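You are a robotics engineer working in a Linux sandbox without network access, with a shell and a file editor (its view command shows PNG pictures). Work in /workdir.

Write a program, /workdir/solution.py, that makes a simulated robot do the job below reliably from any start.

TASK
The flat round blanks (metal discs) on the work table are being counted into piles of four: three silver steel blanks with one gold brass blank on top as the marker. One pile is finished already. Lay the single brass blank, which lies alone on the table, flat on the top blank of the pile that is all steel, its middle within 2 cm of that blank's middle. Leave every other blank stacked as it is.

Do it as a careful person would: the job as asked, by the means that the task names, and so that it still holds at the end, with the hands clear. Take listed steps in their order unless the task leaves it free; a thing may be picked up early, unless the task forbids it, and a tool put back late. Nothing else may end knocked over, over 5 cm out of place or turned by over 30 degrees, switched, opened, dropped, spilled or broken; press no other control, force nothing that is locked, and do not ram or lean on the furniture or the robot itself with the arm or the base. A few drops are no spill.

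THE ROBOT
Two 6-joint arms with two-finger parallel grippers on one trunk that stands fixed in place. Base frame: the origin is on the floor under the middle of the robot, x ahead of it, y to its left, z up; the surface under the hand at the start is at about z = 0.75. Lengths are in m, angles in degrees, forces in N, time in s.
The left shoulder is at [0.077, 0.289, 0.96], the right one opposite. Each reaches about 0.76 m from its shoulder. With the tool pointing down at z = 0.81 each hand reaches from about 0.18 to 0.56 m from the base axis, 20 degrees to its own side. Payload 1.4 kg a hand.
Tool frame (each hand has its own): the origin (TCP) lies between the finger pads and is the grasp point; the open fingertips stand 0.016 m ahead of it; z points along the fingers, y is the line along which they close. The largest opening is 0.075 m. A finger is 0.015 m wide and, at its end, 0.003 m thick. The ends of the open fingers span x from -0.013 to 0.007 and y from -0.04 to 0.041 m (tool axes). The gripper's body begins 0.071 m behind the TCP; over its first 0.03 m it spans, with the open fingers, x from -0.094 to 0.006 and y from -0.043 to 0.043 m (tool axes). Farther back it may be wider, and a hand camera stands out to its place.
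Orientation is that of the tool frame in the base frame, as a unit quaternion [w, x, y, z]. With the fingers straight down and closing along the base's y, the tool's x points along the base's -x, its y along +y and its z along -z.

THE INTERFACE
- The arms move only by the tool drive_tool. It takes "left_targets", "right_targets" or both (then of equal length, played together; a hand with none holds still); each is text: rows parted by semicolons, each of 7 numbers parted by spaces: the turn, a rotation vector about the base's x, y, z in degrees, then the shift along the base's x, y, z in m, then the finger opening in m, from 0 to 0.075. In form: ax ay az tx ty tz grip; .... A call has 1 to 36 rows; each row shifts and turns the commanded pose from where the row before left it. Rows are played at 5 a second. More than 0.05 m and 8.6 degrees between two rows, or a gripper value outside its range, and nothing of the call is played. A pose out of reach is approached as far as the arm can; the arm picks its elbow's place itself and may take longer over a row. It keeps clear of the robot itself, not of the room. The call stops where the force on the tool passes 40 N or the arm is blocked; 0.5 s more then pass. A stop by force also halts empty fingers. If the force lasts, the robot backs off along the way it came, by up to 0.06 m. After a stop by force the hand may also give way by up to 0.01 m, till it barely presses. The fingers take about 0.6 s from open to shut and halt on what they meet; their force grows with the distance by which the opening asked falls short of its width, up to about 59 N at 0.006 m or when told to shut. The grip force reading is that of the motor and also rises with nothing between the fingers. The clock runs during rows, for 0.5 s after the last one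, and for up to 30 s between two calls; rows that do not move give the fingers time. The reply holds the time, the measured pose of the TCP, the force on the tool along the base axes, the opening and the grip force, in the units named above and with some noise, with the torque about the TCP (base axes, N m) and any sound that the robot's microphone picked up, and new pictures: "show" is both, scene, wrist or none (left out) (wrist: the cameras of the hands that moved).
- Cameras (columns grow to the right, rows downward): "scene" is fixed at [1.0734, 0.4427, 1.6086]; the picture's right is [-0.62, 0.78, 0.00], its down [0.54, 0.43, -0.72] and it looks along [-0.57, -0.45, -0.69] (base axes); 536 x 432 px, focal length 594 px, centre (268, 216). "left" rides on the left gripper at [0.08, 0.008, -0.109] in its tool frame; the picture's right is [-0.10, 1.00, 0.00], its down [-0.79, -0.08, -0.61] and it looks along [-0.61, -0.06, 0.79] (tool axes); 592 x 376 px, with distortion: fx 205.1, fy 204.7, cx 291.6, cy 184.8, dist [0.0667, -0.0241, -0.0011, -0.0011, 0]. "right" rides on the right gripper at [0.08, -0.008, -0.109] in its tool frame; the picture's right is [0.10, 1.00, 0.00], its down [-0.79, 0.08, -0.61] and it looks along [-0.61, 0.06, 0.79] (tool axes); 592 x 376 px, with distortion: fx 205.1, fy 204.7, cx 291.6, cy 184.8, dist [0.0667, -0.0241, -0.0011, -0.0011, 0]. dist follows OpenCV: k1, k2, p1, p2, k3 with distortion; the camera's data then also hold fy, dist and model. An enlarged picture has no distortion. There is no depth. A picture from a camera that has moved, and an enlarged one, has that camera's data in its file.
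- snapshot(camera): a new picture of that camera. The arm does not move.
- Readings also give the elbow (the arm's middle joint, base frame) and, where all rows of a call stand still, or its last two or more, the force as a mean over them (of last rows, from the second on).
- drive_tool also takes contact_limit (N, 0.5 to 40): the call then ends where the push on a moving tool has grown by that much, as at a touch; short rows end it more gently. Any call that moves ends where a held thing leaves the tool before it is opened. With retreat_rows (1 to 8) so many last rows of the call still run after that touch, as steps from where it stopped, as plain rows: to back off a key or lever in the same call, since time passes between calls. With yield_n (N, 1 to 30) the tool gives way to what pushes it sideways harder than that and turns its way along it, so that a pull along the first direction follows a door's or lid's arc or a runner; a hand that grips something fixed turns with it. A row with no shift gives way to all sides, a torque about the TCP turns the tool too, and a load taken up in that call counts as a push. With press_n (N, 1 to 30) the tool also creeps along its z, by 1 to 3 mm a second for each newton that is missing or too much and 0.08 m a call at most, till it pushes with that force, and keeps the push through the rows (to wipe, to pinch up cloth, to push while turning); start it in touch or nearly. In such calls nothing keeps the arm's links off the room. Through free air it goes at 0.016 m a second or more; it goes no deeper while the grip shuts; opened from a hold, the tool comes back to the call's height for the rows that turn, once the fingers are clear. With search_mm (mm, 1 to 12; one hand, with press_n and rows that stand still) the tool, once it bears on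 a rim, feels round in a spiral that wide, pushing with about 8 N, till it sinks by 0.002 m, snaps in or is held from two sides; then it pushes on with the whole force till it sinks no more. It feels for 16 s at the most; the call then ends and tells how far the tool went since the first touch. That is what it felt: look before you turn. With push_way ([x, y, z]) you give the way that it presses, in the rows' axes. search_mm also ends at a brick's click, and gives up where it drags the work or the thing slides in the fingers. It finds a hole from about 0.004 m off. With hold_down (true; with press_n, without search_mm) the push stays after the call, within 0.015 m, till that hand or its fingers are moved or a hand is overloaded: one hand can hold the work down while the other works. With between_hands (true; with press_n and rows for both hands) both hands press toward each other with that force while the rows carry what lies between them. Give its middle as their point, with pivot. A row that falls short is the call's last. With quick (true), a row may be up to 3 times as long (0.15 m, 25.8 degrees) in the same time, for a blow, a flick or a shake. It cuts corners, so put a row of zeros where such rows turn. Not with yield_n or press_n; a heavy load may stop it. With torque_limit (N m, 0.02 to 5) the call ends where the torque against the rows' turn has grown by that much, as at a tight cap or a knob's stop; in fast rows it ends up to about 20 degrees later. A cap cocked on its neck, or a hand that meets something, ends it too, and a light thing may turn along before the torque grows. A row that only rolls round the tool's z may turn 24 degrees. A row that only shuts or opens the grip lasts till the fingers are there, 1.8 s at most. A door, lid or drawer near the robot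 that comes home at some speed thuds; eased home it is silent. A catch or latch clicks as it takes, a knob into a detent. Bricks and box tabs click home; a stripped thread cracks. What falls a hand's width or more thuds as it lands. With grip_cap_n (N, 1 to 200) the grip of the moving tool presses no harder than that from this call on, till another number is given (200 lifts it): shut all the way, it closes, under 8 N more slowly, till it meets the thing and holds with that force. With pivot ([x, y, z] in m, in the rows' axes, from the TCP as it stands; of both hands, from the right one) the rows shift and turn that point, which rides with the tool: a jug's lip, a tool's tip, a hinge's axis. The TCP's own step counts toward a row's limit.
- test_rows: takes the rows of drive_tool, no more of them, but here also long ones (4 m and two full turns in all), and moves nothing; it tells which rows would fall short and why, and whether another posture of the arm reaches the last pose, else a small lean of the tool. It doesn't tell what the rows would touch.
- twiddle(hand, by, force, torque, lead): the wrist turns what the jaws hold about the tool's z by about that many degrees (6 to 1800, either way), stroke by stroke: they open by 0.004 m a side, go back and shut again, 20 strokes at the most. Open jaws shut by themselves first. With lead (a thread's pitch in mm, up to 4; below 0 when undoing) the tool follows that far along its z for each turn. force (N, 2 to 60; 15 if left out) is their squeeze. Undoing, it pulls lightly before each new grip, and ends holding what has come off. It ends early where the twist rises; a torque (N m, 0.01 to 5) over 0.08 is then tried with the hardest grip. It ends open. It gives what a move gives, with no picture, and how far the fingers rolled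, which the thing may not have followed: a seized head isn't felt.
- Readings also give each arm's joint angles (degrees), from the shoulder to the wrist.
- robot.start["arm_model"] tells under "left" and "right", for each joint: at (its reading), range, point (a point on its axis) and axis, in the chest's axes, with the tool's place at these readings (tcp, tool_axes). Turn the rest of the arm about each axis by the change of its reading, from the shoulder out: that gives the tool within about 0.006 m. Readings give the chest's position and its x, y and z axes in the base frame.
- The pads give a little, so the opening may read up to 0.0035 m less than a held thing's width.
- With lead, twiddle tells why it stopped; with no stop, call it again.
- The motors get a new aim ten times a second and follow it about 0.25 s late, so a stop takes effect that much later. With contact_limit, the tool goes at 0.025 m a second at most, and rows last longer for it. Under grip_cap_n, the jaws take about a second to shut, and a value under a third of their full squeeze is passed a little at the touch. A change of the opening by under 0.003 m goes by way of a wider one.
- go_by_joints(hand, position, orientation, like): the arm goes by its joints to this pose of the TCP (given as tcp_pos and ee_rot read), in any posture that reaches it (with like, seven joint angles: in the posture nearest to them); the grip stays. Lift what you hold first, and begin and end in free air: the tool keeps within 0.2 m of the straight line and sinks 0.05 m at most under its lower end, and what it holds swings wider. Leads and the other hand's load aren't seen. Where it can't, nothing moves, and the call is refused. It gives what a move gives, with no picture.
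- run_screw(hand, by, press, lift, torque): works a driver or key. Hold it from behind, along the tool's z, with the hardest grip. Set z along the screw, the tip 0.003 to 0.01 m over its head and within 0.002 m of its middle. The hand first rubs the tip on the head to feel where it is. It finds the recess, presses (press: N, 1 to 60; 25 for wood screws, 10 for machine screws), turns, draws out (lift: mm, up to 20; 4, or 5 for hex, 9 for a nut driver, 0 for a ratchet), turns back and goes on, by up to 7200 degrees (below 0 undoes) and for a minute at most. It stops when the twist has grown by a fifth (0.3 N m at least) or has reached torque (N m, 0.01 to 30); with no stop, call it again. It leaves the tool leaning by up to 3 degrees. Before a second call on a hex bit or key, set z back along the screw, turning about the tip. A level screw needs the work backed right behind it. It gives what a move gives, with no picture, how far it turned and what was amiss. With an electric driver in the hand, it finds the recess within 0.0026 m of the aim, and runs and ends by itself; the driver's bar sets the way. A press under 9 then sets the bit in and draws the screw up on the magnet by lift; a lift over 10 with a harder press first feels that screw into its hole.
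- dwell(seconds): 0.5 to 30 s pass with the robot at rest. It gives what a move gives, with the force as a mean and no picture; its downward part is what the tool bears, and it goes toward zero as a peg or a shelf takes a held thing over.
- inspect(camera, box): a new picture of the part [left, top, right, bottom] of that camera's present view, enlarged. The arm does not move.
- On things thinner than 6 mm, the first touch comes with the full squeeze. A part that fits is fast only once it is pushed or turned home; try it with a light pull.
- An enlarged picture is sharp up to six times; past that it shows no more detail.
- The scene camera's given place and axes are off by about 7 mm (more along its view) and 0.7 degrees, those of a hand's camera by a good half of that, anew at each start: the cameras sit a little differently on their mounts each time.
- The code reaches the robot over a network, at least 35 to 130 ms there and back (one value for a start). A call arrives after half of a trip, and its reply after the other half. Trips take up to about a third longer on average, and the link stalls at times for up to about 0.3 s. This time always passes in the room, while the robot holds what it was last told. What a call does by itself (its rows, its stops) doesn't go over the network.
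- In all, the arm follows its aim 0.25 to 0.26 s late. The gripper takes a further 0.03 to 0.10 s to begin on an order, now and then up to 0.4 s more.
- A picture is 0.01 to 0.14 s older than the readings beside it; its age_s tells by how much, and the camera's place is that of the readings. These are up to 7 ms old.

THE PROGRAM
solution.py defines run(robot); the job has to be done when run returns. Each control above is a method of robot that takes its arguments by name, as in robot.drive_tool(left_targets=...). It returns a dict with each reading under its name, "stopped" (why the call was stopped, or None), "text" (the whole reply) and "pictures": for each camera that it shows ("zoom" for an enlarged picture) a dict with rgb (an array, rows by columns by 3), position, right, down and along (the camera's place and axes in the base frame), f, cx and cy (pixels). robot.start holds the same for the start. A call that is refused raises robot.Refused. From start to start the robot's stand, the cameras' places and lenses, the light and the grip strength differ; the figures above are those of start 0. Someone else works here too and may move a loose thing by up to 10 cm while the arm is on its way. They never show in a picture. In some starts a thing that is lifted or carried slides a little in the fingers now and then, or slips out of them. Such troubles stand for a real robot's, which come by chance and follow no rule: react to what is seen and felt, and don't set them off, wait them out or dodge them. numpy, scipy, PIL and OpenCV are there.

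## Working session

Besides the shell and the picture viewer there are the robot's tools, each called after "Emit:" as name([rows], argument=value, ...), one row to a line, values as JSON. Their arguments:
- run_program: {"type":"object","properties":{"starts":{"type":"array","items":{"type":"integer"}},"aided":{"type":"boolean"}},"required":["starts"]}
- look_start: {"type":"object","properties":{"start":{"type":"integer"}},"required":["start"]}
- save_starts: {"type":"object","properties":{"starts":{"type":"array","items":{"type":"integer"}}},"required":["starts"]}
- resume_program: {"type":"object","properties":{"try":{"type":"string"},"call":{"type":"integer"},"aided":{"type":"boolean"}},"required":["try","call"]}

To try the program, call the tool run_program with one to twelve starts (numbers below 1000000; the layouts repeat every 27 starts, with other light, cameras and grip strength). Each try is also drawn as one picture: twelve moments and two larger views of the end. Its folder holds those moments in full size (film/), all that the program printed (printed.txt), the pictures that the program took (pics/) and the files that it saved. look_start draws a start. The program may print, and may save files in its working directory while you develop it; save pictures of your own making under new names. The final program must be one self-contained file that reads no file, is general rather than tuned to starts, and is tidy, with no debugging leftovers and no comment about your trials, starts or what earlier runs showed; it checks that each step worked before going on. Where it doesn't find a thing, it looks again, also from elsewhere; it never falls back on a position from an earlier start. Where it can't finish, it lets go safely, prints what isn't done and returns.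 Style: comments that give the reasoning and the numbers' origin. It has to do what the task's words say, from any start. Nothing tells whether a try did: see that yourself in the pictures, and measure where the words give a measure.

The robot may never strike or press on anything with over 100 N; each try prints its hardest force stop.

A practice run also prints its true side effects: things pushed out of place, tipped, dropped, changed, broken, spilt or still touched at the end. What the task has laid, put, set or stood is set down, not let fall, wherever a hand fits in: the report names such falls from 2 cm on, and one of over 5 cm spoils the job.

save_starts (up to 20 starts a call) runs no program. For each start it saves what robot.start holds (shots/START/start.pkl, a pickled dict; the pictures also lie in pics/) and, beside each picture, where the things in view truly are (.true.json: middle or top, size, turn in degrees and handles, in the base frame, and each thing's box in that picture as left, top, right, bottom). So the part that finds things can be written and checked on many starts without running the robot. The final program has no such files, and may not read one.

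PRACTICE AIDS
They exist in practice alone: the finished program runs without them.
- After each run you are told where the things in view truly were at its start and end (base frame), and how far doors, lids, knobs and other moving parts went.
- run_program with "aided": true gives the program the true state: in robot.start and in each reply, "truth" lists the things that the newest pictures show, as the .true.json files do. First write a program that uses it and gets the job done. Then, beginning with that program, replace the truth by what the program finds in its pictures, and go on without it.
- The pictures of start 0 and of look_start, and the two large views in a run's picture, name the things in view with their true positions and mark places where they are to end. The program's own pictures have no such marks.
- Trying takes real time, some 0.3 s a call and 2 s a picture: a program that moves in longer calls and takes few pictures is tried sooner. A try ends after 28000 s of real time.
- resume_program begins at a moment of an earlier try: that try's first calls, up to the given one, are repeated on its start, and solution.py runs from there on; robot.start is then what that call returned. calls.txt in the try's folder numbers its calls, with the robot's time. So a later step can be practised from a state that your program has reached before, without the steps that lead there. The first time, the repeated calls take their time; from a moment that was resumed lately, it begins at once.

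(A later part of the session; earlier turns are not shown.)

```bash
cd /workdir && cat src/c_job.py; cat runs/005_start0/notes.txt; echo; cat runs/005_start10/notes.txt; ls runs/005_start0
```

```text
# --------------------------------------------------------------------------- the job

# Least scores of a match in an enlarged picture. The things themselves get 0.3 to 0.7,
# clutter and half matches about 0.1 to 0.2.
BLANK_SCORE, PILE_SCORE, FINGER_SCORE = 0.28, 0.23, 0.25
WEIGHT = 1.9          # N: a blank's volume of brass, at 8.5 g a cubic centimetre
# The hand's camera hangs under a leaning hand: at 46 degrees it is still 2 cm above the
# fingertips. Under 30 the lean gains nothing that is needed.
LEANS = range(30, 47)
HOVER = 0.02          # fingertips over a blank's foot while they line up: 8 mm over its top
LIFT = 0.022          # the first lift; the camera then passes over the pile
CARRY_GAP = 0.009     # over the pile's top; no higher, so that a blank can't fall far
SAFE_Z = TABLE_Z + 4 * THICK + 0.025    # empty fingertips pass over a finished pile
GOOD_ENOUGH = 0.013   # of the 2 cm allowed, the rest being kept for the error in seeing
ATTEMPTS = 6

Plan = namedtuple("Plan", "arm lean swing direct")


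def clearance(blank, heading, pile):
    """The room that is left between the pile and a hand that takes a blank. Seen from
    above, up to the pile's height: the open fingers, which thicken toward the hand, and
    the camera 0.145 m behind them with its line of sight."""
    ahead, aside = Rotation.from_euler("z", -heading, degrees=True).apply(pile - blank)[:2]
    finger = np.linspace([0.009, 0.042], [-0.035, 0.06], 10)
    camera = np.linspace([-0.03, 0], [-0.145, 0], 12)
    offset = [ahead, abs(aside)]
    return min(np.hypot(*(finger - offset).T).min(), np.hypot(*(camera - offset).T).min() - 0.02) - RADIUS


class Job:
    def __init__(self, robot):
        self.robot = robot
        self.arms = {name: Arm(robot, name) for name in ("left", "right")}
        self.arm = None          # the arm at work
        self.pile = None         # the middle of the steel pile's top
        self.taken_from = None   # the middle of the foot of the blank where it was picked up
        self.held = None         # the blank in the fingers, in the tool frame

    # ---- pictures

    def picture(self, camera):
        return View(self.robot.snapshot(camera=camera)["pictures"][camera])

    def close_up(self, camera, point, half_height):
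        lens = Camera(self.robot.start["pictures"]["scene"]) if camera == "scene" else self.arms[camera].camera()
        box = lens.box_around(point, half_height)
        return box and View(self.robot.inspect(camera=camera, box=box)["pictures"]["zoom"])

    def up_for(self, camera, point):
        return UP if camera == "scene" else self.arms[camera].up_at(point)

    def in_reach(self, points):
        """Ahead of the trunk, and within an arm's 0.76 m less what pointing down costs."""
        spans = [np.linalg.norm((points - arm.shoulder)[..., :2], axis=-1) for arm in self.arms.values()]
        return (points[..., 0] > 0.2) & (np.minimum(*spans) < 0.72)

    def viewpoints(self):
        """The cameras to search with, one after the other. When those at hand have shown
        nothing, each hand in turn looks over the table from above, which also takes it
        out of the scene camera's way."""
        yield from ["scene"] + ([self.arm.name] if self.arm else list(self.arms))
        for arm in self.arms.values():
            self.work_with(arm)
            inward = -np.sign(arm.shoulder[1])
            for heading in (20 * inward, 45 * inward):
                place = arm.shoulder + Rotation.from_euler("z", heading, degrees=True).apply([0.4, 0, 0])
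                arm.move(np.r_[place[:2], TABLE_Z + 0.18], leaning(heading, 25))
                yield from (arm.name, "scene")

    def measure_blank(self, camera, near):
        """The brass blank at about this place, measured in an enlarged picture, or None."""
        view = self.close_up(camera, near, 0.045)
        if not view:
            return None
        for by_size, on_table in list(gold_spots(view))[:2]:
            if camera == "scene":    # its axes are true within a degree
                blank, score = fit_blank(view, Blank(on_table, UP), 0.012, 0)
            else:
                blank, score = fit_blank(view, Blank(by_size, self.up_for(camera, near)), 0.005, 7)
            if score >= BLANK_SCORE and level_distance(blank.centre, near) < 0.08:
                return blank
        return None

    def blank_seen_by(self, camera):
        """The lone brass blank in a camera's whole picture, or None."""
        view = self.picture(camera)
        for by_size, on_table in gold_spots(view):
            # A patch has a blank's size if both put it equally far; part may be hidden.
            ratio = np.linalg.norm(by_size - view.origin) / np.linalg.norm(on_table - view.origin)
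            near = on_table if camera == "scene" else by_size
            if not (0.6 < ratio < 1.5 and self.in_reach(near)):
                continue
            blank = self.measure_blank(camera, near)
            if blank is None:
                continue
            on_pile = view.at_height(blank.centre, TABLE_Z + PILE_HEIGHT + THICK / 2)
            raised = blank.centre[2] - TABLE_Z - THICK / 2 > PILE_HEIGHT / 2
            if self.pile is not None and raised and level_distance(on_pile, self.pile) < RADIUS + 0.005:
                return Blank(on_pile, UP) if camera == "scene" else blank
            if not (raised and self.tops_a_pile(camera, blank)):
                return Blank(view.at_height(blank.centre, TABLE_Z + THICK / 2), UP) if camera == "scene" else blank
        return None

    def tops_a_pile(self, camera, blank):
        """Whether a brass blank is the marker of a finished pile."""
        foot = blank.centre - THICK / 2 * blank.normal
        view = self.close_up(camera, foot - THICK * UP, 0.05)
        return not view or fit_pile(view, foot, blank.normal, 0.008, 0.004)[1] > 0.7 * PILE_SCORE

    def find_blank(self):
        for camera in self.viewpoints():
            blank = self.blank_seen_by(camera)
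            if blank:
                return blank.centre
        raise Trouble("the lone brass blank is not to be seen within reach")

    def measure_pile(self, camera, near, height_spread):
        """The top of the all-steel pile at about this place, or None."""
        view = self.close_up(camera, near - THICK * UP, 0.055)
        if not view:
            return None
        up = self.up_for(camera, near)
        top, score = fit_pile(view, near, up, 0.02, height_spread)
        # Gold on its top or on the flank of its top blank would make it another thing.
        flank = top + arc(-1, 1, -THICK / 2, 20, RADIUS) @ disc_axes(view, top, up)
        gold = max(view.share(view.gold, face_points(view, top, up)), view.share(view.gold, flank))
        return top if score >= PILE_SCORE and gold < 0.3 else None

    def find_pile(self):
        top_z = TABLE_Z + PILE_HEIGHT
        for camera in self.viewpoints():
            view = self.picture(camera)
            # A hand's camera is tilted by some degrees, which misplaces the table's height.
            heights = top_z + (np.zeros(1) if camera == "scene" else span(0.02, 0.01))
            for spot in pile_spots(view, heights, self.in_reach):
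                top = self.measure_pile(camera, spot, 0.02)
                if top is not None:
                    return view.at_height(top, top_z) if camera == "scene" else np.r_[top[:2], top_z]
        raise Trouble("the all-steel pile is not to be seen within reach")

    # ---- planning

    def plan(self, centre):
        """How to take the blank: with the least lean that reaches both it and the pile,
        swung aside if the pile is in the way. Only if neither hand can do that, with a
        hand that merely reaches the blank (not `direct`)."""
        foot, options = centre - THICK / 2 * UP, []
        for arm in self.arms.values():
            # 6 mm in hand for the errors of seeing the pile from afar
            beyond = self.pile + 0.006 * arm.outward(self.pile) + CARRY_GAP * UP
            least = next((lean for lean in LEANS if arm.reaches(beyond, arm.level_hand(beyond, lean))), None)
            # Two degrees short is made up at the pile, and tilts the blank by under 2 mm.
            if least is None and arm.reaches(beyond, arm.level_hand(beyond, LEANS[-1] + 2)):
                least = LEANS[-1]
            for swing in sorted(range(-60, 61, 10), key=abs):
                if not self.is_on_pile(centre) and clearance(centre, arm.heading(centre) + swing, self.pile) < 0.008:
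                    continue
                lean = next((lean for lean in LEANS if lean >= (least or 0)
                             and arm.reaches(foot + HOVER * UP, arm.level_hand(centre, lean, swing))), None)
                if lean is not None:
                    cost = lean + abs(swing) / 5 + 100 * (least is None) + 10 * (arm is not self.arm)
                    options.append((cost, Plan(arm, lean, swing, least is not None)))
                    break
        if not options:
            raise Trouble("neither hand can get at the brass blank")
        return min(options, key=lambda option: option[0])[1]

    def is_on_pile(self, centre):
        return level_distance(centre, self.pile) < RADIUS + 0.005 and centre[2] > self.pile[2] - THICK

    # ---- moves

    def rise(self, arm):
        """Take the fingertips straight up to where they pass over everything."""
        lack = SAFE_Z - arm.tip_place()[2]
        if lack > 0.003:
            arm.shift(lack * UP, pace=0.01)

    def work_with(self, arm):
        """Give one arm the table: the other waits above it, in front of its own shoulder."""
        if arm is not self.arm:
            for other in self.arms.values():
                if other is not arm:
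                    self.rise(other)
                    other.move(np.r_[other.shoulder[:2] + [0.21, 0], TABLE_Z + 0.25], leaning(0, 0), pace=0.03)
            self.arm = arm
        self.rise(arm)

    def look_again(self, centre):
        """The blank as the working hand's camera sees it now; it may have been moved."""
        blank = self.measure_blank(self.arm.name, centre) or self.blank_seen_by(self.arm.name)
        if blank is None:
            raise Trouble("the brass blank is no longer where it was")
        if angle_between(blank.normal, UP) < 9:    # no more than the readings' error: it lies flat
            self.arm.learn_up(blank)
        return blank

    def approach(self, centre, plan):
        """Bring the hand to where its camera sees blank, pile and fingertips, and measure all."""
        arm = plan.arm
        self.work_with(arm)
        rotation = arm.level_hand(centre, plan.lean, plan.swing)
        behind = centre - 0.04 * unit(rotation.apply(UP) * [1, 1, 0])
        arm.move_tip(np.r_[behind[:2], SAFE_Z + 0.01], rotation)
        blank = self.look_again(centre)
        self.see_fingers()
        if not self.is_on_pile(blank.centre):
            # The blank is close, so the table's height is taken from it. The pile is
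            # farther, so the camera's tilt, now known, is taken out of its height.
            if blank.centre[2] > TABLE_Z + THICK / 2 + PILE_HEIGHT / 2:
                raise Trouble("the brass blank in view does not lie on the table")
            self.pile[2] = blank.centre[2] - THICK / 2 + PILE_HEIGHT
            to_read = turn_between(UP, arm.up_at(blank.centre))
            top = self.measure_pile(arm.name, blank.centre + to_read.apply(self.pile - blank.centre), 0.008)
            if top is not None:
                self.pile[:2] = (blank.centre + to_read.inv().apply(top - blank.centre))[:2]
        return blank

    def see_fingers(self):
        """Find where the camera sees the fingertips, unless that is known. Against a dark
        ground they may not show; then their stated place serves, good to about 4 mm."""
        arm = self.arm
        if arm.finger_shift is None:
            view = self.close_up(arm.name, arm.position, 0.042)
            shift, score = fit_fingers(view, arm.position, arm.rotation)
            if score >= FINGER_SCORE:
                arm.finger_shift = shift

    def line_up(self, blank, plan):
        """Bring the open fingers down beside the blank, looking again after each move.
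        Returns the blank, or None if it has been moved so far that the plan is void."""
        arm = self.arm
        # Fingertips 1 mm over the table; on the pile 3 mm, so as not to catch the steel.
        grasp = 0.003 if self.is_on_pile(blank.centre) else 0.001
        height = HOVER
        for moves in range(12):
            up = arm.up_at(blank.centre)
            arm.move_tip(blank.centre + (height - THICK / 2) * up,
                         arm.level_hand(blank.centre, plan.lean, plan.swing), pace=0.008, learn=height == HOVER)
            before, blank = blank, self.look_again(blank.centre)
            if level_distance(before.centre, blank.centre) > 0.015:
                return blank, False
            self.see_fingers()
            up = arm.up_at(blank.centre)
            closing = arm.rotation.apply([0, 1, 0])
            miss = arm.tip_place() - blank.centre - (height - THICK / 2) * up
            along, across, above = np.abs([np.cross(closing, up), closing, up] @ miss)
            # The pads are 15 mm wide and have 12 mm to spare on each side. A roll of 2
            # degrees puts one fingertip 2 mm higher than the other.
            ease = 1 + moves / 12
            good = along < 0.003 * ease and across < 0.004 * ease and abs(closing @ up) < 0.03 * ease
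            if height == HOVER:
                height = grasp if good else HOVER
            elif good and above < 0.002 * ease:
                return blank, True
            elif along > 0.008 or across > 0.008:
                height = HOVER
        raise Trouble("the fingers did not come to rest beside the brass blank")

    def see_held(self, view):
        """Measure the blank in the fingers anew, as it may have slid. Returns it."""
        arm = self.arm
        if not arm.holding():
            raise Trouble("the brass blank has slipped from the fingers")
        guess = self.held_blank()
        blank, score = fit_blank(view, guess, 0.004, 4)
        if score < 1.5 * BLANK_SCORE:    # not clearly where it was: search wider
            blank, score = max((blank, score), fit_blank(view, guess, 0.012, 15), key=lambda fit: fit[1])
        if score < BLANK_SCORE:
            raise Trouble("the brass blank is not seen in the fingers")
        self.remember_held(blank)
        return blank

    def remember_held(self, blank):
        to_tool = self.arm.rotation.inv()
        self.held = Blank(to_tool.apply(blank.centre - self.arm.position), to_tool.apply(blank.normal))

    def held_blank(self):
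        arm = self.arm
        return Blank(arm.position + arm.rotation.apply(self.held.centre), arm.rotation.apply(self.held.normal))

    def grasp(self, blank):
        arm = self.arm
        self.taken_from = blank.centre - THICK / 2 * blank.normal
        self.remember_held(blank)
        self.held.centre[1] = arm.tip()[1]    # shutting draws it to the middle
        arm.set_grip(0.0)
        if not arm.holding():
            raise Trouble("the fingers did not shut on the brass blank")
        arm.load = WEIGHT
        arm.shift((CARRY_GAP if self.is_on_pile(blank.centre) else LIFT) * UP, pace=0.007)
        self.see_held(self.close_up(arm.name, self.held_blank().centre, 0.04))

    def pose_over(self, spot, gap, lean, swing=0):
        """The hand's pose that holds the blank level over a spot, with `gap` under the
        lowest point of blank and fingers. If that is out of reach, it leans a bit more."""
        arm = self.arm
        up = arm.up_at(spot)
        hand = arm.level_hand(spot, lean, swing)
        level = turn_between(hand.apply(self.held.normal), up) * hand
        for more in range(25):
            rotation = Rotation.from_rotvec(-more * level.apply([0, 1, 0]), degrees=True) * level
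            slant = np.radians(angle_between(rotation.apply(self.held.normal), up))
            lowest = max(THICK / 2 * np.cos(slant) + RADIUS * np.sin(slant),
                         rotation.apply(self.held.centre - arm.tip()) @ up)
            position = spot + (gap + lowest) * up - rotation.apply(self.held.centre)
            if arm.solve(position, rotation) is not None:
                return position, rotation
        raise Trouble("the %s hand can't hold the brass blank over its place" % arm.name)

    def carry(self, spot, lean):
        """Take the blank to just over a spot, low all the way: it climbs to the pile's
        height by the time that it is 0.095 m from it, which clears a finger by 25 mm."""
        arm = self.arm
        position, rotation = self.pose_over(spot, max(self.pile[2] - spot[2], 0) + CARRY_GAP, lean)
        way = level_distance(position, arm.position)
        share = np.clip((level_distance(self.held_blank().centre, self.pile) - 0.095) / max(way, 1e-3), 0, 1)
        turn = Rotation.from_rotvec(share * (rotation * arm.rotation.inv()).as_rotvec())
        on_the_way = arm.position + share * (position - arm.position)
        arm.move(np.r_[on_the_way[:2], position[2]], turn * arm.rotation, pace=0.01)
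        arm.move(position, rotation, pace=0.01)

    def see_pile_and_held(self):
        """Measure pile and held blank in one picture. Returns how far apart their middles are."""
        view = self.close_up(self.arm.name, self.pile - 0.005 * UP, 0.05)
        if not view:
            raise Trouble("the pile is out of the hand's view")
        blank = self.see_held(view)
        top, score = fit_pile(view, self.pile, self.arm.up_at(self.pile), 0.025, 0.007)
        if score < PILE_SCORE:
            self.pile_lost = True
            raise Trouble("the pile is not seen under the blank")
        self.pile = top
        return np.linalg.norm(np.cross(blank.centre - top, self.arm.up_at(top)))

    def set_down(self, spot, lean, swing=0):
        """Lower the blank till the spot bears it, let go, and rise."""
        arm = self.arm
        arm.move(*self.pose_over(spot, 0.002, lean, swing), pace=0.004)
        arm.load = 0.0
        # The force reading is mostly friction, so the touch is told by the height: the
        # soft arm stays behind its aim. Steps of 3 mm press with a newton or two.
        for _ in range(5):
            height = arm.position[2]
            arm.shift(-0.003 * UP, pace=0.003, learn=False)
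            if height - arm.position[2] < 0.0015:
                break
        self.let_go()

    def let_go(self):
        self.arm.load, self.held = 0.0, None
        self.arm.set_grip(OPEN)
        self.rise(self.arm)

    def lay_on_pile(self, lean):
        self.carry(self.pile, lean)
        for moves in range(6):
            if self.see_pile_and_held() < 0.003 + 0.001 * moves:
                return self.set_down(self.pile, lean)
            self.arm.move(*self.pose_over(self.pile, CARRY_GAP, lean), pace=0.006)
        raise Trouble("the brass blank did not come to rest over the pile")

    def is_done(self):
        """Draw the hand back and see whether the blank lies flat on the pile's middle."""
        arm = self.arm
        up = arm.up_at(self.pile)
        for back in (0.03, 0.025):
            arm.shift(-back * arm.outward(self.pile) + 0.01 * UP, pace=0.01)
            view = self.close_up(arm.name, self.pile - 0.005 * UP, 0.055)
            if not view:
                break
            top, pile_score = fit_pile(view, self.pile, up, 0.012, 0.007)
            blank, score = fit_blank(view, Blank(top + THICK / 2 * up, up), 0.012, 4)
            if pile_score >= 0.8 * PILE_SCORE and score >= BLANK_SCORE:
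                self.pile, offset = top, blank.centre - top
                return (np.linalg.norm(np.cross(offset, up)) < GOOD_ENOUGH
                        and abs(offset @ up - THICK / 2) < 0.005 and angle_between(blank.normal, up) < 8)
        return False

    def free_hand(self, plan):
        """Put a blank that is still in the fingers back where it came from; open and rise."""
        arm = self.arm
        if arm.holding() and self.held is not None:
            if level_distance(self.held_blank().centre, self.taken_from) > 0.02:
                self.carry(self.taken_from, plan.lean)
            self.set_down(self.taken_from, plan.lean, plan.swing)
        else:
            self.let_go()

    def step_back(self):
        """Draw the working hand back and up: clear of the blanks, and seeing more of them."""
        arm = self.arm
        self.rise(arm)
        if level_distance(arm.position, arm.shoulder) > 0.42:
            back = arm.position - 0.08 * arm.outward(arm.position)
            arm.move(np.r_[back[:2], TABLE_Z + 0.13], arm.level_hand(back, LEANS[0]))

    def do(self):
        """Returns None when the job is done, else what went wrong last."""
        trouble, plan, centre, first = None, None, None, None
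        self.pile_lost = True
        for _ in range(ATTEMPTS):
            try:
                if self.pile_lost:
                    self.pile, self.pile_lost = self.find_pile(), False
                centre = self.find_blank() if centre is None else centre
                first = centre if first is None else first
                plan = self.plan(centre)
                blank = self.approach(centre, plan)
                centre = blank.centre
                if self.is_on_pile(centre) and self.is_done():
                    return None
                plan = self.plan(centre)
                if plan.arm is not self.arm:
                    continue
                if level_distance(centre, self.arm.tip_place()) > 0.06:
                    rotation = self.arm.level_hand(centre, plan.lean, plan.swing)
                    self.arm.move_tip(np.r_[centre[:2], SAFE_Z], rotation)
                blank, ready = self.line_up(blank, plan)
                centre = blank.centre
                if not ready:
                    trouble = "the brass blank was moved"
                    continue
                self.grasp(blank)
                centre = None
                if plan.direct:
                    self.lay_on_pile(plan.lean)
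                    if self.is_done():
                        return None
                    raise Trouble("the brass blank is not seen lying on the pile's middle")
                # Hand it over by way of the table. Between two things on a table is table.
                spot = self.pile + 0.14 * unit((first - self.pile) * [1, 1, 0]) - PILE_HEIGHT * UP
                self.carry(spot, plan.lean)
                self.set_down(spot, plan.lean)
                self.step_back()
            except Trouble as error:
                trouble, centre = str(error), None
                print("Starting over:", trouble)
                if self.arm:
                    self.free_hand(plan)
                    self.step_back()
        return trouble


def run(robot):
    job = Job(robot)
    trouble = job.do()
    if job.arm:
        job.step_back()
    print("Not done: " + trouble if trouble else "The brass blank lies on the steel pile.")
find_pile
   #2 fit_pile [652.6 20.5 776.2] s 0.64
find_blank
   #4 fit_blank [522.2 -81. 754.3] n [0. 0.] s 0.52 true [516. -92. 756.]
plan left (44, 0, True)
approach
  move r t 4.5 by [-124.2 -56.9  81.8] err [-1.1 -1.7 0. ] 0.4deg elbow 103.8 w 0.0749 bias [ 0.1  0.  -0.  -0.1 -0.2  0. ]
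  move l t 8.6 by [ 167.9 -145.5 -71.4] err [ 0.8 -0.7 -1.2] 0.1deg elbow 88.9 w 0.0749 bias [ 0.  -0.3  0.3 -0.1 -0.  -0. ]
   #7 fit_blank [ 519. -100.8 762.4] n [-2.3  3.4] s 0.59 true [516. -92. 756.]
   #8 fit_fingers [ 0.4 2.8 -2.3] s 0.61
   #9 fit_pile [653.6  8. 794.4] s 0.53
plan left (42, 0, True)
line_up
  move l t 13.8 by [ 24.9 -47.2 -55.6] err [-1.8 -0.1 1.5] 0.2deg elbow 76.4 w 0.0749 bias [-0.   0.  -0.  -0.1  0.1 -0.2]
   #11 fit_blank [514. -99.2 763. ] n [-1.8  1.1] s 0.53 true [516. -92. 756.]
  move l t 16.2 by [-3.  0.5 -0.9] err [-0.1 1.  0.1] 0.3deg elbow 75.3 w 0.0749 bias [-0.   0.3 -0.6  0.5  0.1 -0.1]
   #13 fit_blank [515. -99.4 762.8] n [-2.6  2.8] s 0.53 true [516. -92. 756.]
  move l t 19.1 by [ 1.6 -1.3 -19.3] err [1.3 0.6 1.4] 0.5deg elbow 76.1 w 0.0749 bias [-0.   0.3 -0.6  0.5  0.1 -0.1]
   #15 fit_blank [516.6 -97.6 762.4] n [-1.6  2.1] s 0.57 true [516. -92. 756.]
grasp
  move l t 23.4 by [ 0. 0. 22.] err [ 1.1 1.2 -3.1] 0.2deg elbow 75.7 w 0.0484 bias [ 0.1 -0.  -0.5  0.5  0.1 -0. ]
   #18 fit_blank [517.7 -96.1 781.6] n [-1.4  2. ] s 0.57 true [516. -91. 773.]
carry
  move l t 27.3 by [61.1 45.3 24.9] err [-0.7 0.5 1.4] 0.5deg elbow 64.6 w 0.0484 bias [ 0.1 -0.  -0.2 -0.1  0.1  0.2]
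  move l t 30.3 by [76.3 55.8 -1.4] err [ 0.5 -0.1 2.1] 0.3deg elbow 41.0 w 0.0484 bias [ 0.1  0.2 -0.3  0.  -0.   0.1]
   #21 fit_blank [654.8  6.8 808.4] n [-1.9  0.9] s 0.53 true [654.  9. 802.]
   #21 fit_pile [651.9 12. 791.1] s 0.39
  apart 6.6
  move l t 33.4 by [-3.5 5.6 -2.5] err [-0.8 -1.3 -3.7] 0.5deg elbow 46.7 w 0.0484 bias [-0.  -0.4  0.4 -0.5 -0.1 -0.1]
   #23 fit_blank [651.9 10.5 800.1] n [-3.2  7.1] s 0.42 true [649. 13. 794.]
   #23 fit_blank [651.9 10.5 800.1] n [-3.1  7. ] s 0.42 true [649. 13. 794.]
   #23 fit_pile [654.3 11.1 792. ] s 0.48
  apart 2.2
set_down
  move l t 39.3 by [ 2.1 -0.3 0. ] err [0.1 0. 1.9] 0.4deg elbow 37.8 w 0.0484 bias [-0.   0.1 -0.4  0.1 -0.1  0. ]
  move l t 40.7 by [ 0. 0. -3.] err [ 0.7 -0.2 -2.6] 0.3deg elbow 37.5 w 0.0484 bias [-0.   0.1 -0.4  0.1 -0.1  0. ]
  move l t 42.1 by [ 0. 0. -3.] err [0.4 0. 2.6] 0.0deg elbow 37.3 w 0.0484 bias [-0.   0.1 -0.4  0.1 -0.1  0. ]
  move l t 46.0 by [ 0. 0. 26.] err [ 0.5 -0.9 3.7] 0.6deg elbow 33.3 w 0.0749 bias [-0.1  0.5 -0.8  0.4 -0.1  0.3]
is_done
  move l t 47.8 by [-27.  13.1 10. ] err [ 0.5 0.2 -6. ] 0.5deg elbow 55.9 w 0.0749 bias [-0.  -0.2 -0.2  0.2 -0.1  0.2]
   #30 fit_pile [651.8  9.4 793.2] s 0.39
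   #30 fit_blank [654.  11.8 799. ] n [-3.1  1.3] s 0.51 true [654. 16. 791.]
done True
  move l t 51.5 by [-71.8 35.2 35.8] err [-0.8 0.8 0.2] 0.3deg elbow 67.4 w 0.0749 bias [-0.  -0.1 -0.3  0.  -0.2  0.1]

find_pile
   #2 fit_pile [632.6 86.8 779.9] s 0.66
find_blank
   #4 fit_blank [498.7 -21.5 751.6] n [0. 0.] s 0.38 true [516. -21. 756.]
plan left (32, 0, True)
approach
  move r t 5.4 by [  9.4 -221.8  12.9] err [-1.2 -1.1 1.5] 0.5deg elbow 103.8 w 0.075 bias [-0.   0.3 -0.  -0.1 -0.3 -0.1]
  move l t 8.8 by [ 153.7 -119. -136.6] err [-0.6 -0.3 -0.6] 0.4deg elbow 90.5 w 0.075 bias [-0.  -0.  -0.  -0.  -0.  -0.3]
   #7 fit_blank [517.7 -23.9 753.8] n [0.6 3. ] s 0.47 true [516. -21. 756.]
   #8 fit_fingers [-3.2 1.5 3.1] s 0.48
   #9 fit_pile [651.1 85.4 778.1] s 0.47
plan left (35, 0, True)
line_up
  move l t 14.4 by [ 48.9 -25.4 -62.9] err [ 1.8 -0.3 0.2] 0.1deg elbow 81.3 w 0.075 bias [ 0.  -0.2  0.3 -0.1  0.  -0.2]
   #11 fit_blank [520. -21.7 754.9] n [0.6 2.9] s 0.47 true [516. -21. 756.]
  move l t 17.5 by [ 0.2  1.4 -18. ] err [-2.6 1.6 -0.1] 0.4deg elbow 82.4 w 0.075 bias [ 0.  -0.2  0.3 -0.1  0.  -0.2]
   #13 fit_blank [520. -20.2 754.6] n [1.2 1.1] s 0.46 true [516. -21. 756.]
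grasp
  move l t 22.3 by [ 0. 0. 22.] err [-1.8 1.7 -3.2] 0.3deg elbow 82.1 w 0.0484 bias [ 0.  -0.2 -0.1  0.1 -0.1 -0.2]
   #16 fit_blank [519.3 -19.4 773.2] n [0.9 1.1] s 0.47 true [514. -19. 773.]
carry
  move l t 26.2 by [57.2 44.3 24.7] err [-0.9 -1.  1.2] 0.5deg elbow 69.8 w 0.0484 bias [-0.  -0.  -0.4  0.3  0.1  0.1]
  move l t 29.2 by [74.6 58. -1.2] err [0.9 2.1 0.8] 0.5deg elbow 42.3 w 0.0484 bias [ 0.1  0.  -0.4  0.2  0.  -0.1]
   #19 fit_blank [653.5 85.2 798. ] n [-0.2  2.7] s 0.44 true [646. 84. 799.]
   #19 fit_pile [655.3 86.4 784.8] s 0.39
  apart 2.5
set_down
  move l t 32.5 by [ 2.2 1.1 -5. ] err [ 0.4 -0.2 1.4] 0.3deg elbow 36.2 w 0.0484 bias [ 0.1  0.3 -0.7  0.5 -0.  -0.1]
  move l t 33.9 by [ 0. 0. -3.] err [ 1.1 -0.1 -2.1] 0.2deg elbow 36.8 w 0.0484 bias [ 0.1  0.3 -0.7  0.5 -0.  -0.1]
  move l t 35.3 by [ 0. 0. -3.] err [ 0. -0.1 2.5] 0.0deg elbow 36.7 w 0.0484 bias [ 0.1  0.3 -0.7  0.5 -0.  -0.1]
  move l t 39.8 by [ 0.  0. 35.5] err [0.9 0.9 1. ] 0.3deg elbow 28.8 w 0.075 bias [ 0.1  0.4 -0.9  0.7 -0.1  0.1]
is_done
  move l t 41.6 by [-28.2 10.1 10. ] err [-0.3 0.4 -3.5] 0.5deg elbow 53.4 w 0.075 bias [ 0.2 -0.  -0.5  0.4 -0.1 -0. ]
   #26 fit_pile [657.6 84.6 782.3] s 0.35
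   #26 fit_blank [655.3 86.9 790. ] n [0.1 0.4] s 0.50 true [651. 86. 791.]
done True
  move l t 45.7 by [-75.3 27.  32.8] err [-2.9 0.7 -1.2] 0.5deg elbow 78.0 w 0.075 bias [ 0.1  0.1 -0.8  0.2 -0.2 -0.1]
calls.txt
film
film.png
log.pkl
notes.txt
pics
printed.txt
solution.py
```

View /workdir/runs/005_start0/film.png

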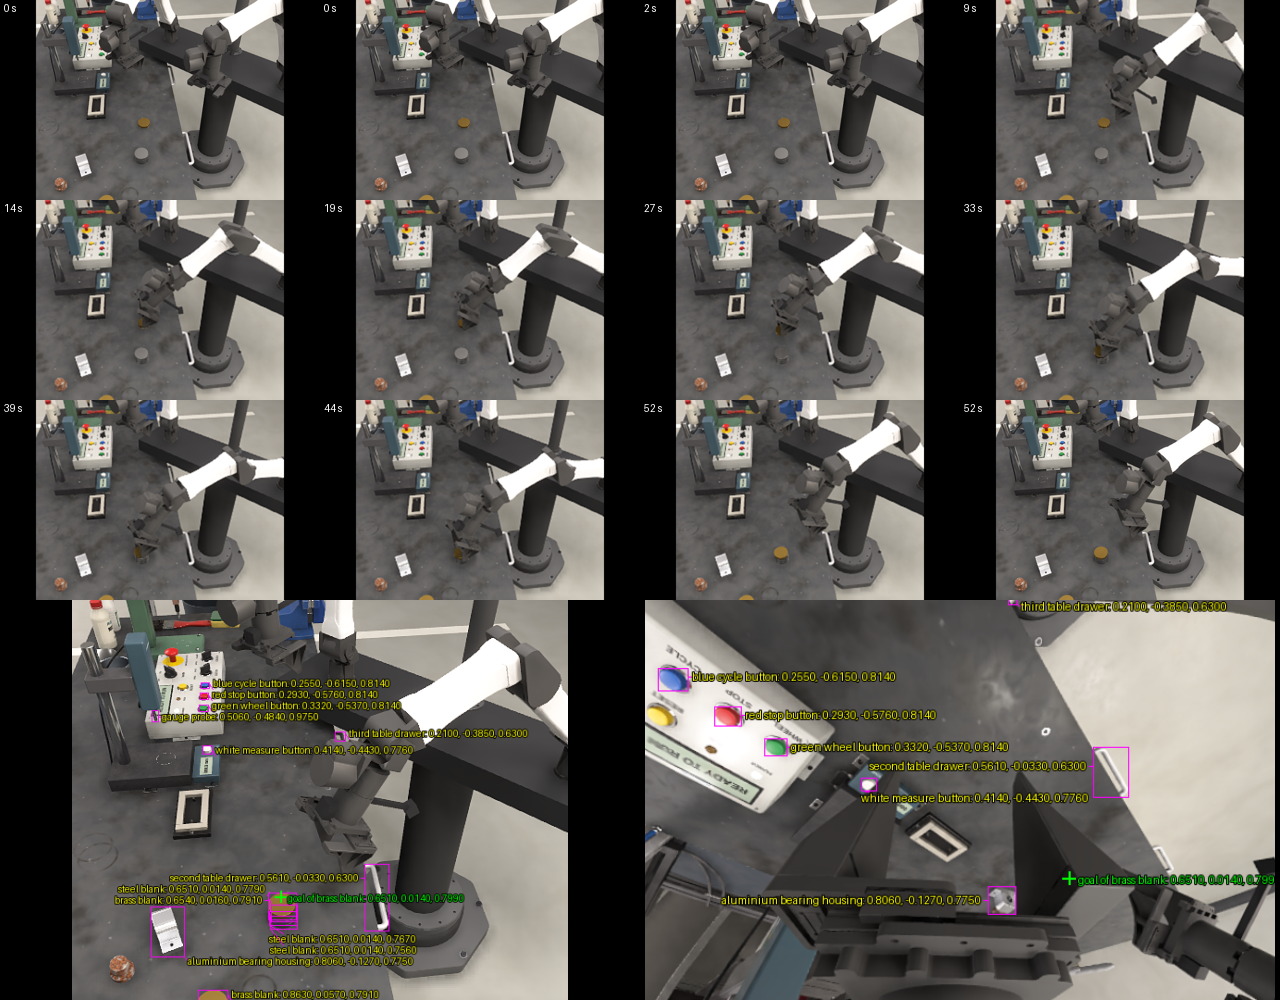

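```bash
cd /workdir && cat runs/005_start0/calls.txt | cut -c1-160; ls runs/005_start0/pics runs/005_start0/film; cat runs/005_start0/printed.txt
```

```text
1 0.1 s snapshot
2 1.2 s inspect
3 1.5 s snapshot
4 1.6 s inspect
5 4.5 s drive_tool
6 8.6 s drive_tool
7 8.6 s inspect
8 9.8 s inspect
9 10.1 s inspect
10 13.8 s drive_tool
11 13.8 s inspect
12 16.2 s drive_tool
13 16.3 s inspect
14 19.1 s drive_tool
15 19.1 s inspect
16 21.7 s drive_tool
17 23.4 s drive_tool
18 23.5 s inspect
19 27.3 s drive_tool
20 30.3 s drive_tool
21 30.4 s inspect
22 33.4 s drive_tool
23 33.4 s inspect
24 39.3 s drive_tool
25 40.7 s drive_tool
26 42.1 s drive_tool
27 44.5 s drive_tool
28 46.0 s drive_tool
29 47.8 s drive_tool
30 47.9 s inspect
31 51.5 s drive_tool
runs/005_start0/film:
00_0s.png
01_0s.png
02_2s.png
03_9s.png
04_14s.png
05_19s.png
06_27s.png
07_33s.png
08_39s.png
09_44s.png
10_52s.png
11_52s.png

runs/005_start0/pics:
000_left.json
000_left.png
000_right.json
000_right.png
000_scene.json
000_scene.png
001_scene.json
001_scene.png
002_zoom.json
002_zoom.png
003_scene.json
003_scene.png
004_zoom.json
004_zoom.png
008_zoom.json
008_zoom.png
009_zoom.json
009_zoom.png
010_zoom.json
010_zoom.png
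013_zoom.json
013_zoom.png
015_zoom.json
015_zoom.png
018_zoom.json
018_zoom.png
021_zoom.json
021_zoom.png
025_zoom.json
025_zoom.png
028_zoom.json
028_zoom.png
037_zoom.json
037_zoom.png
The brass blank lies on the steel pile.
```

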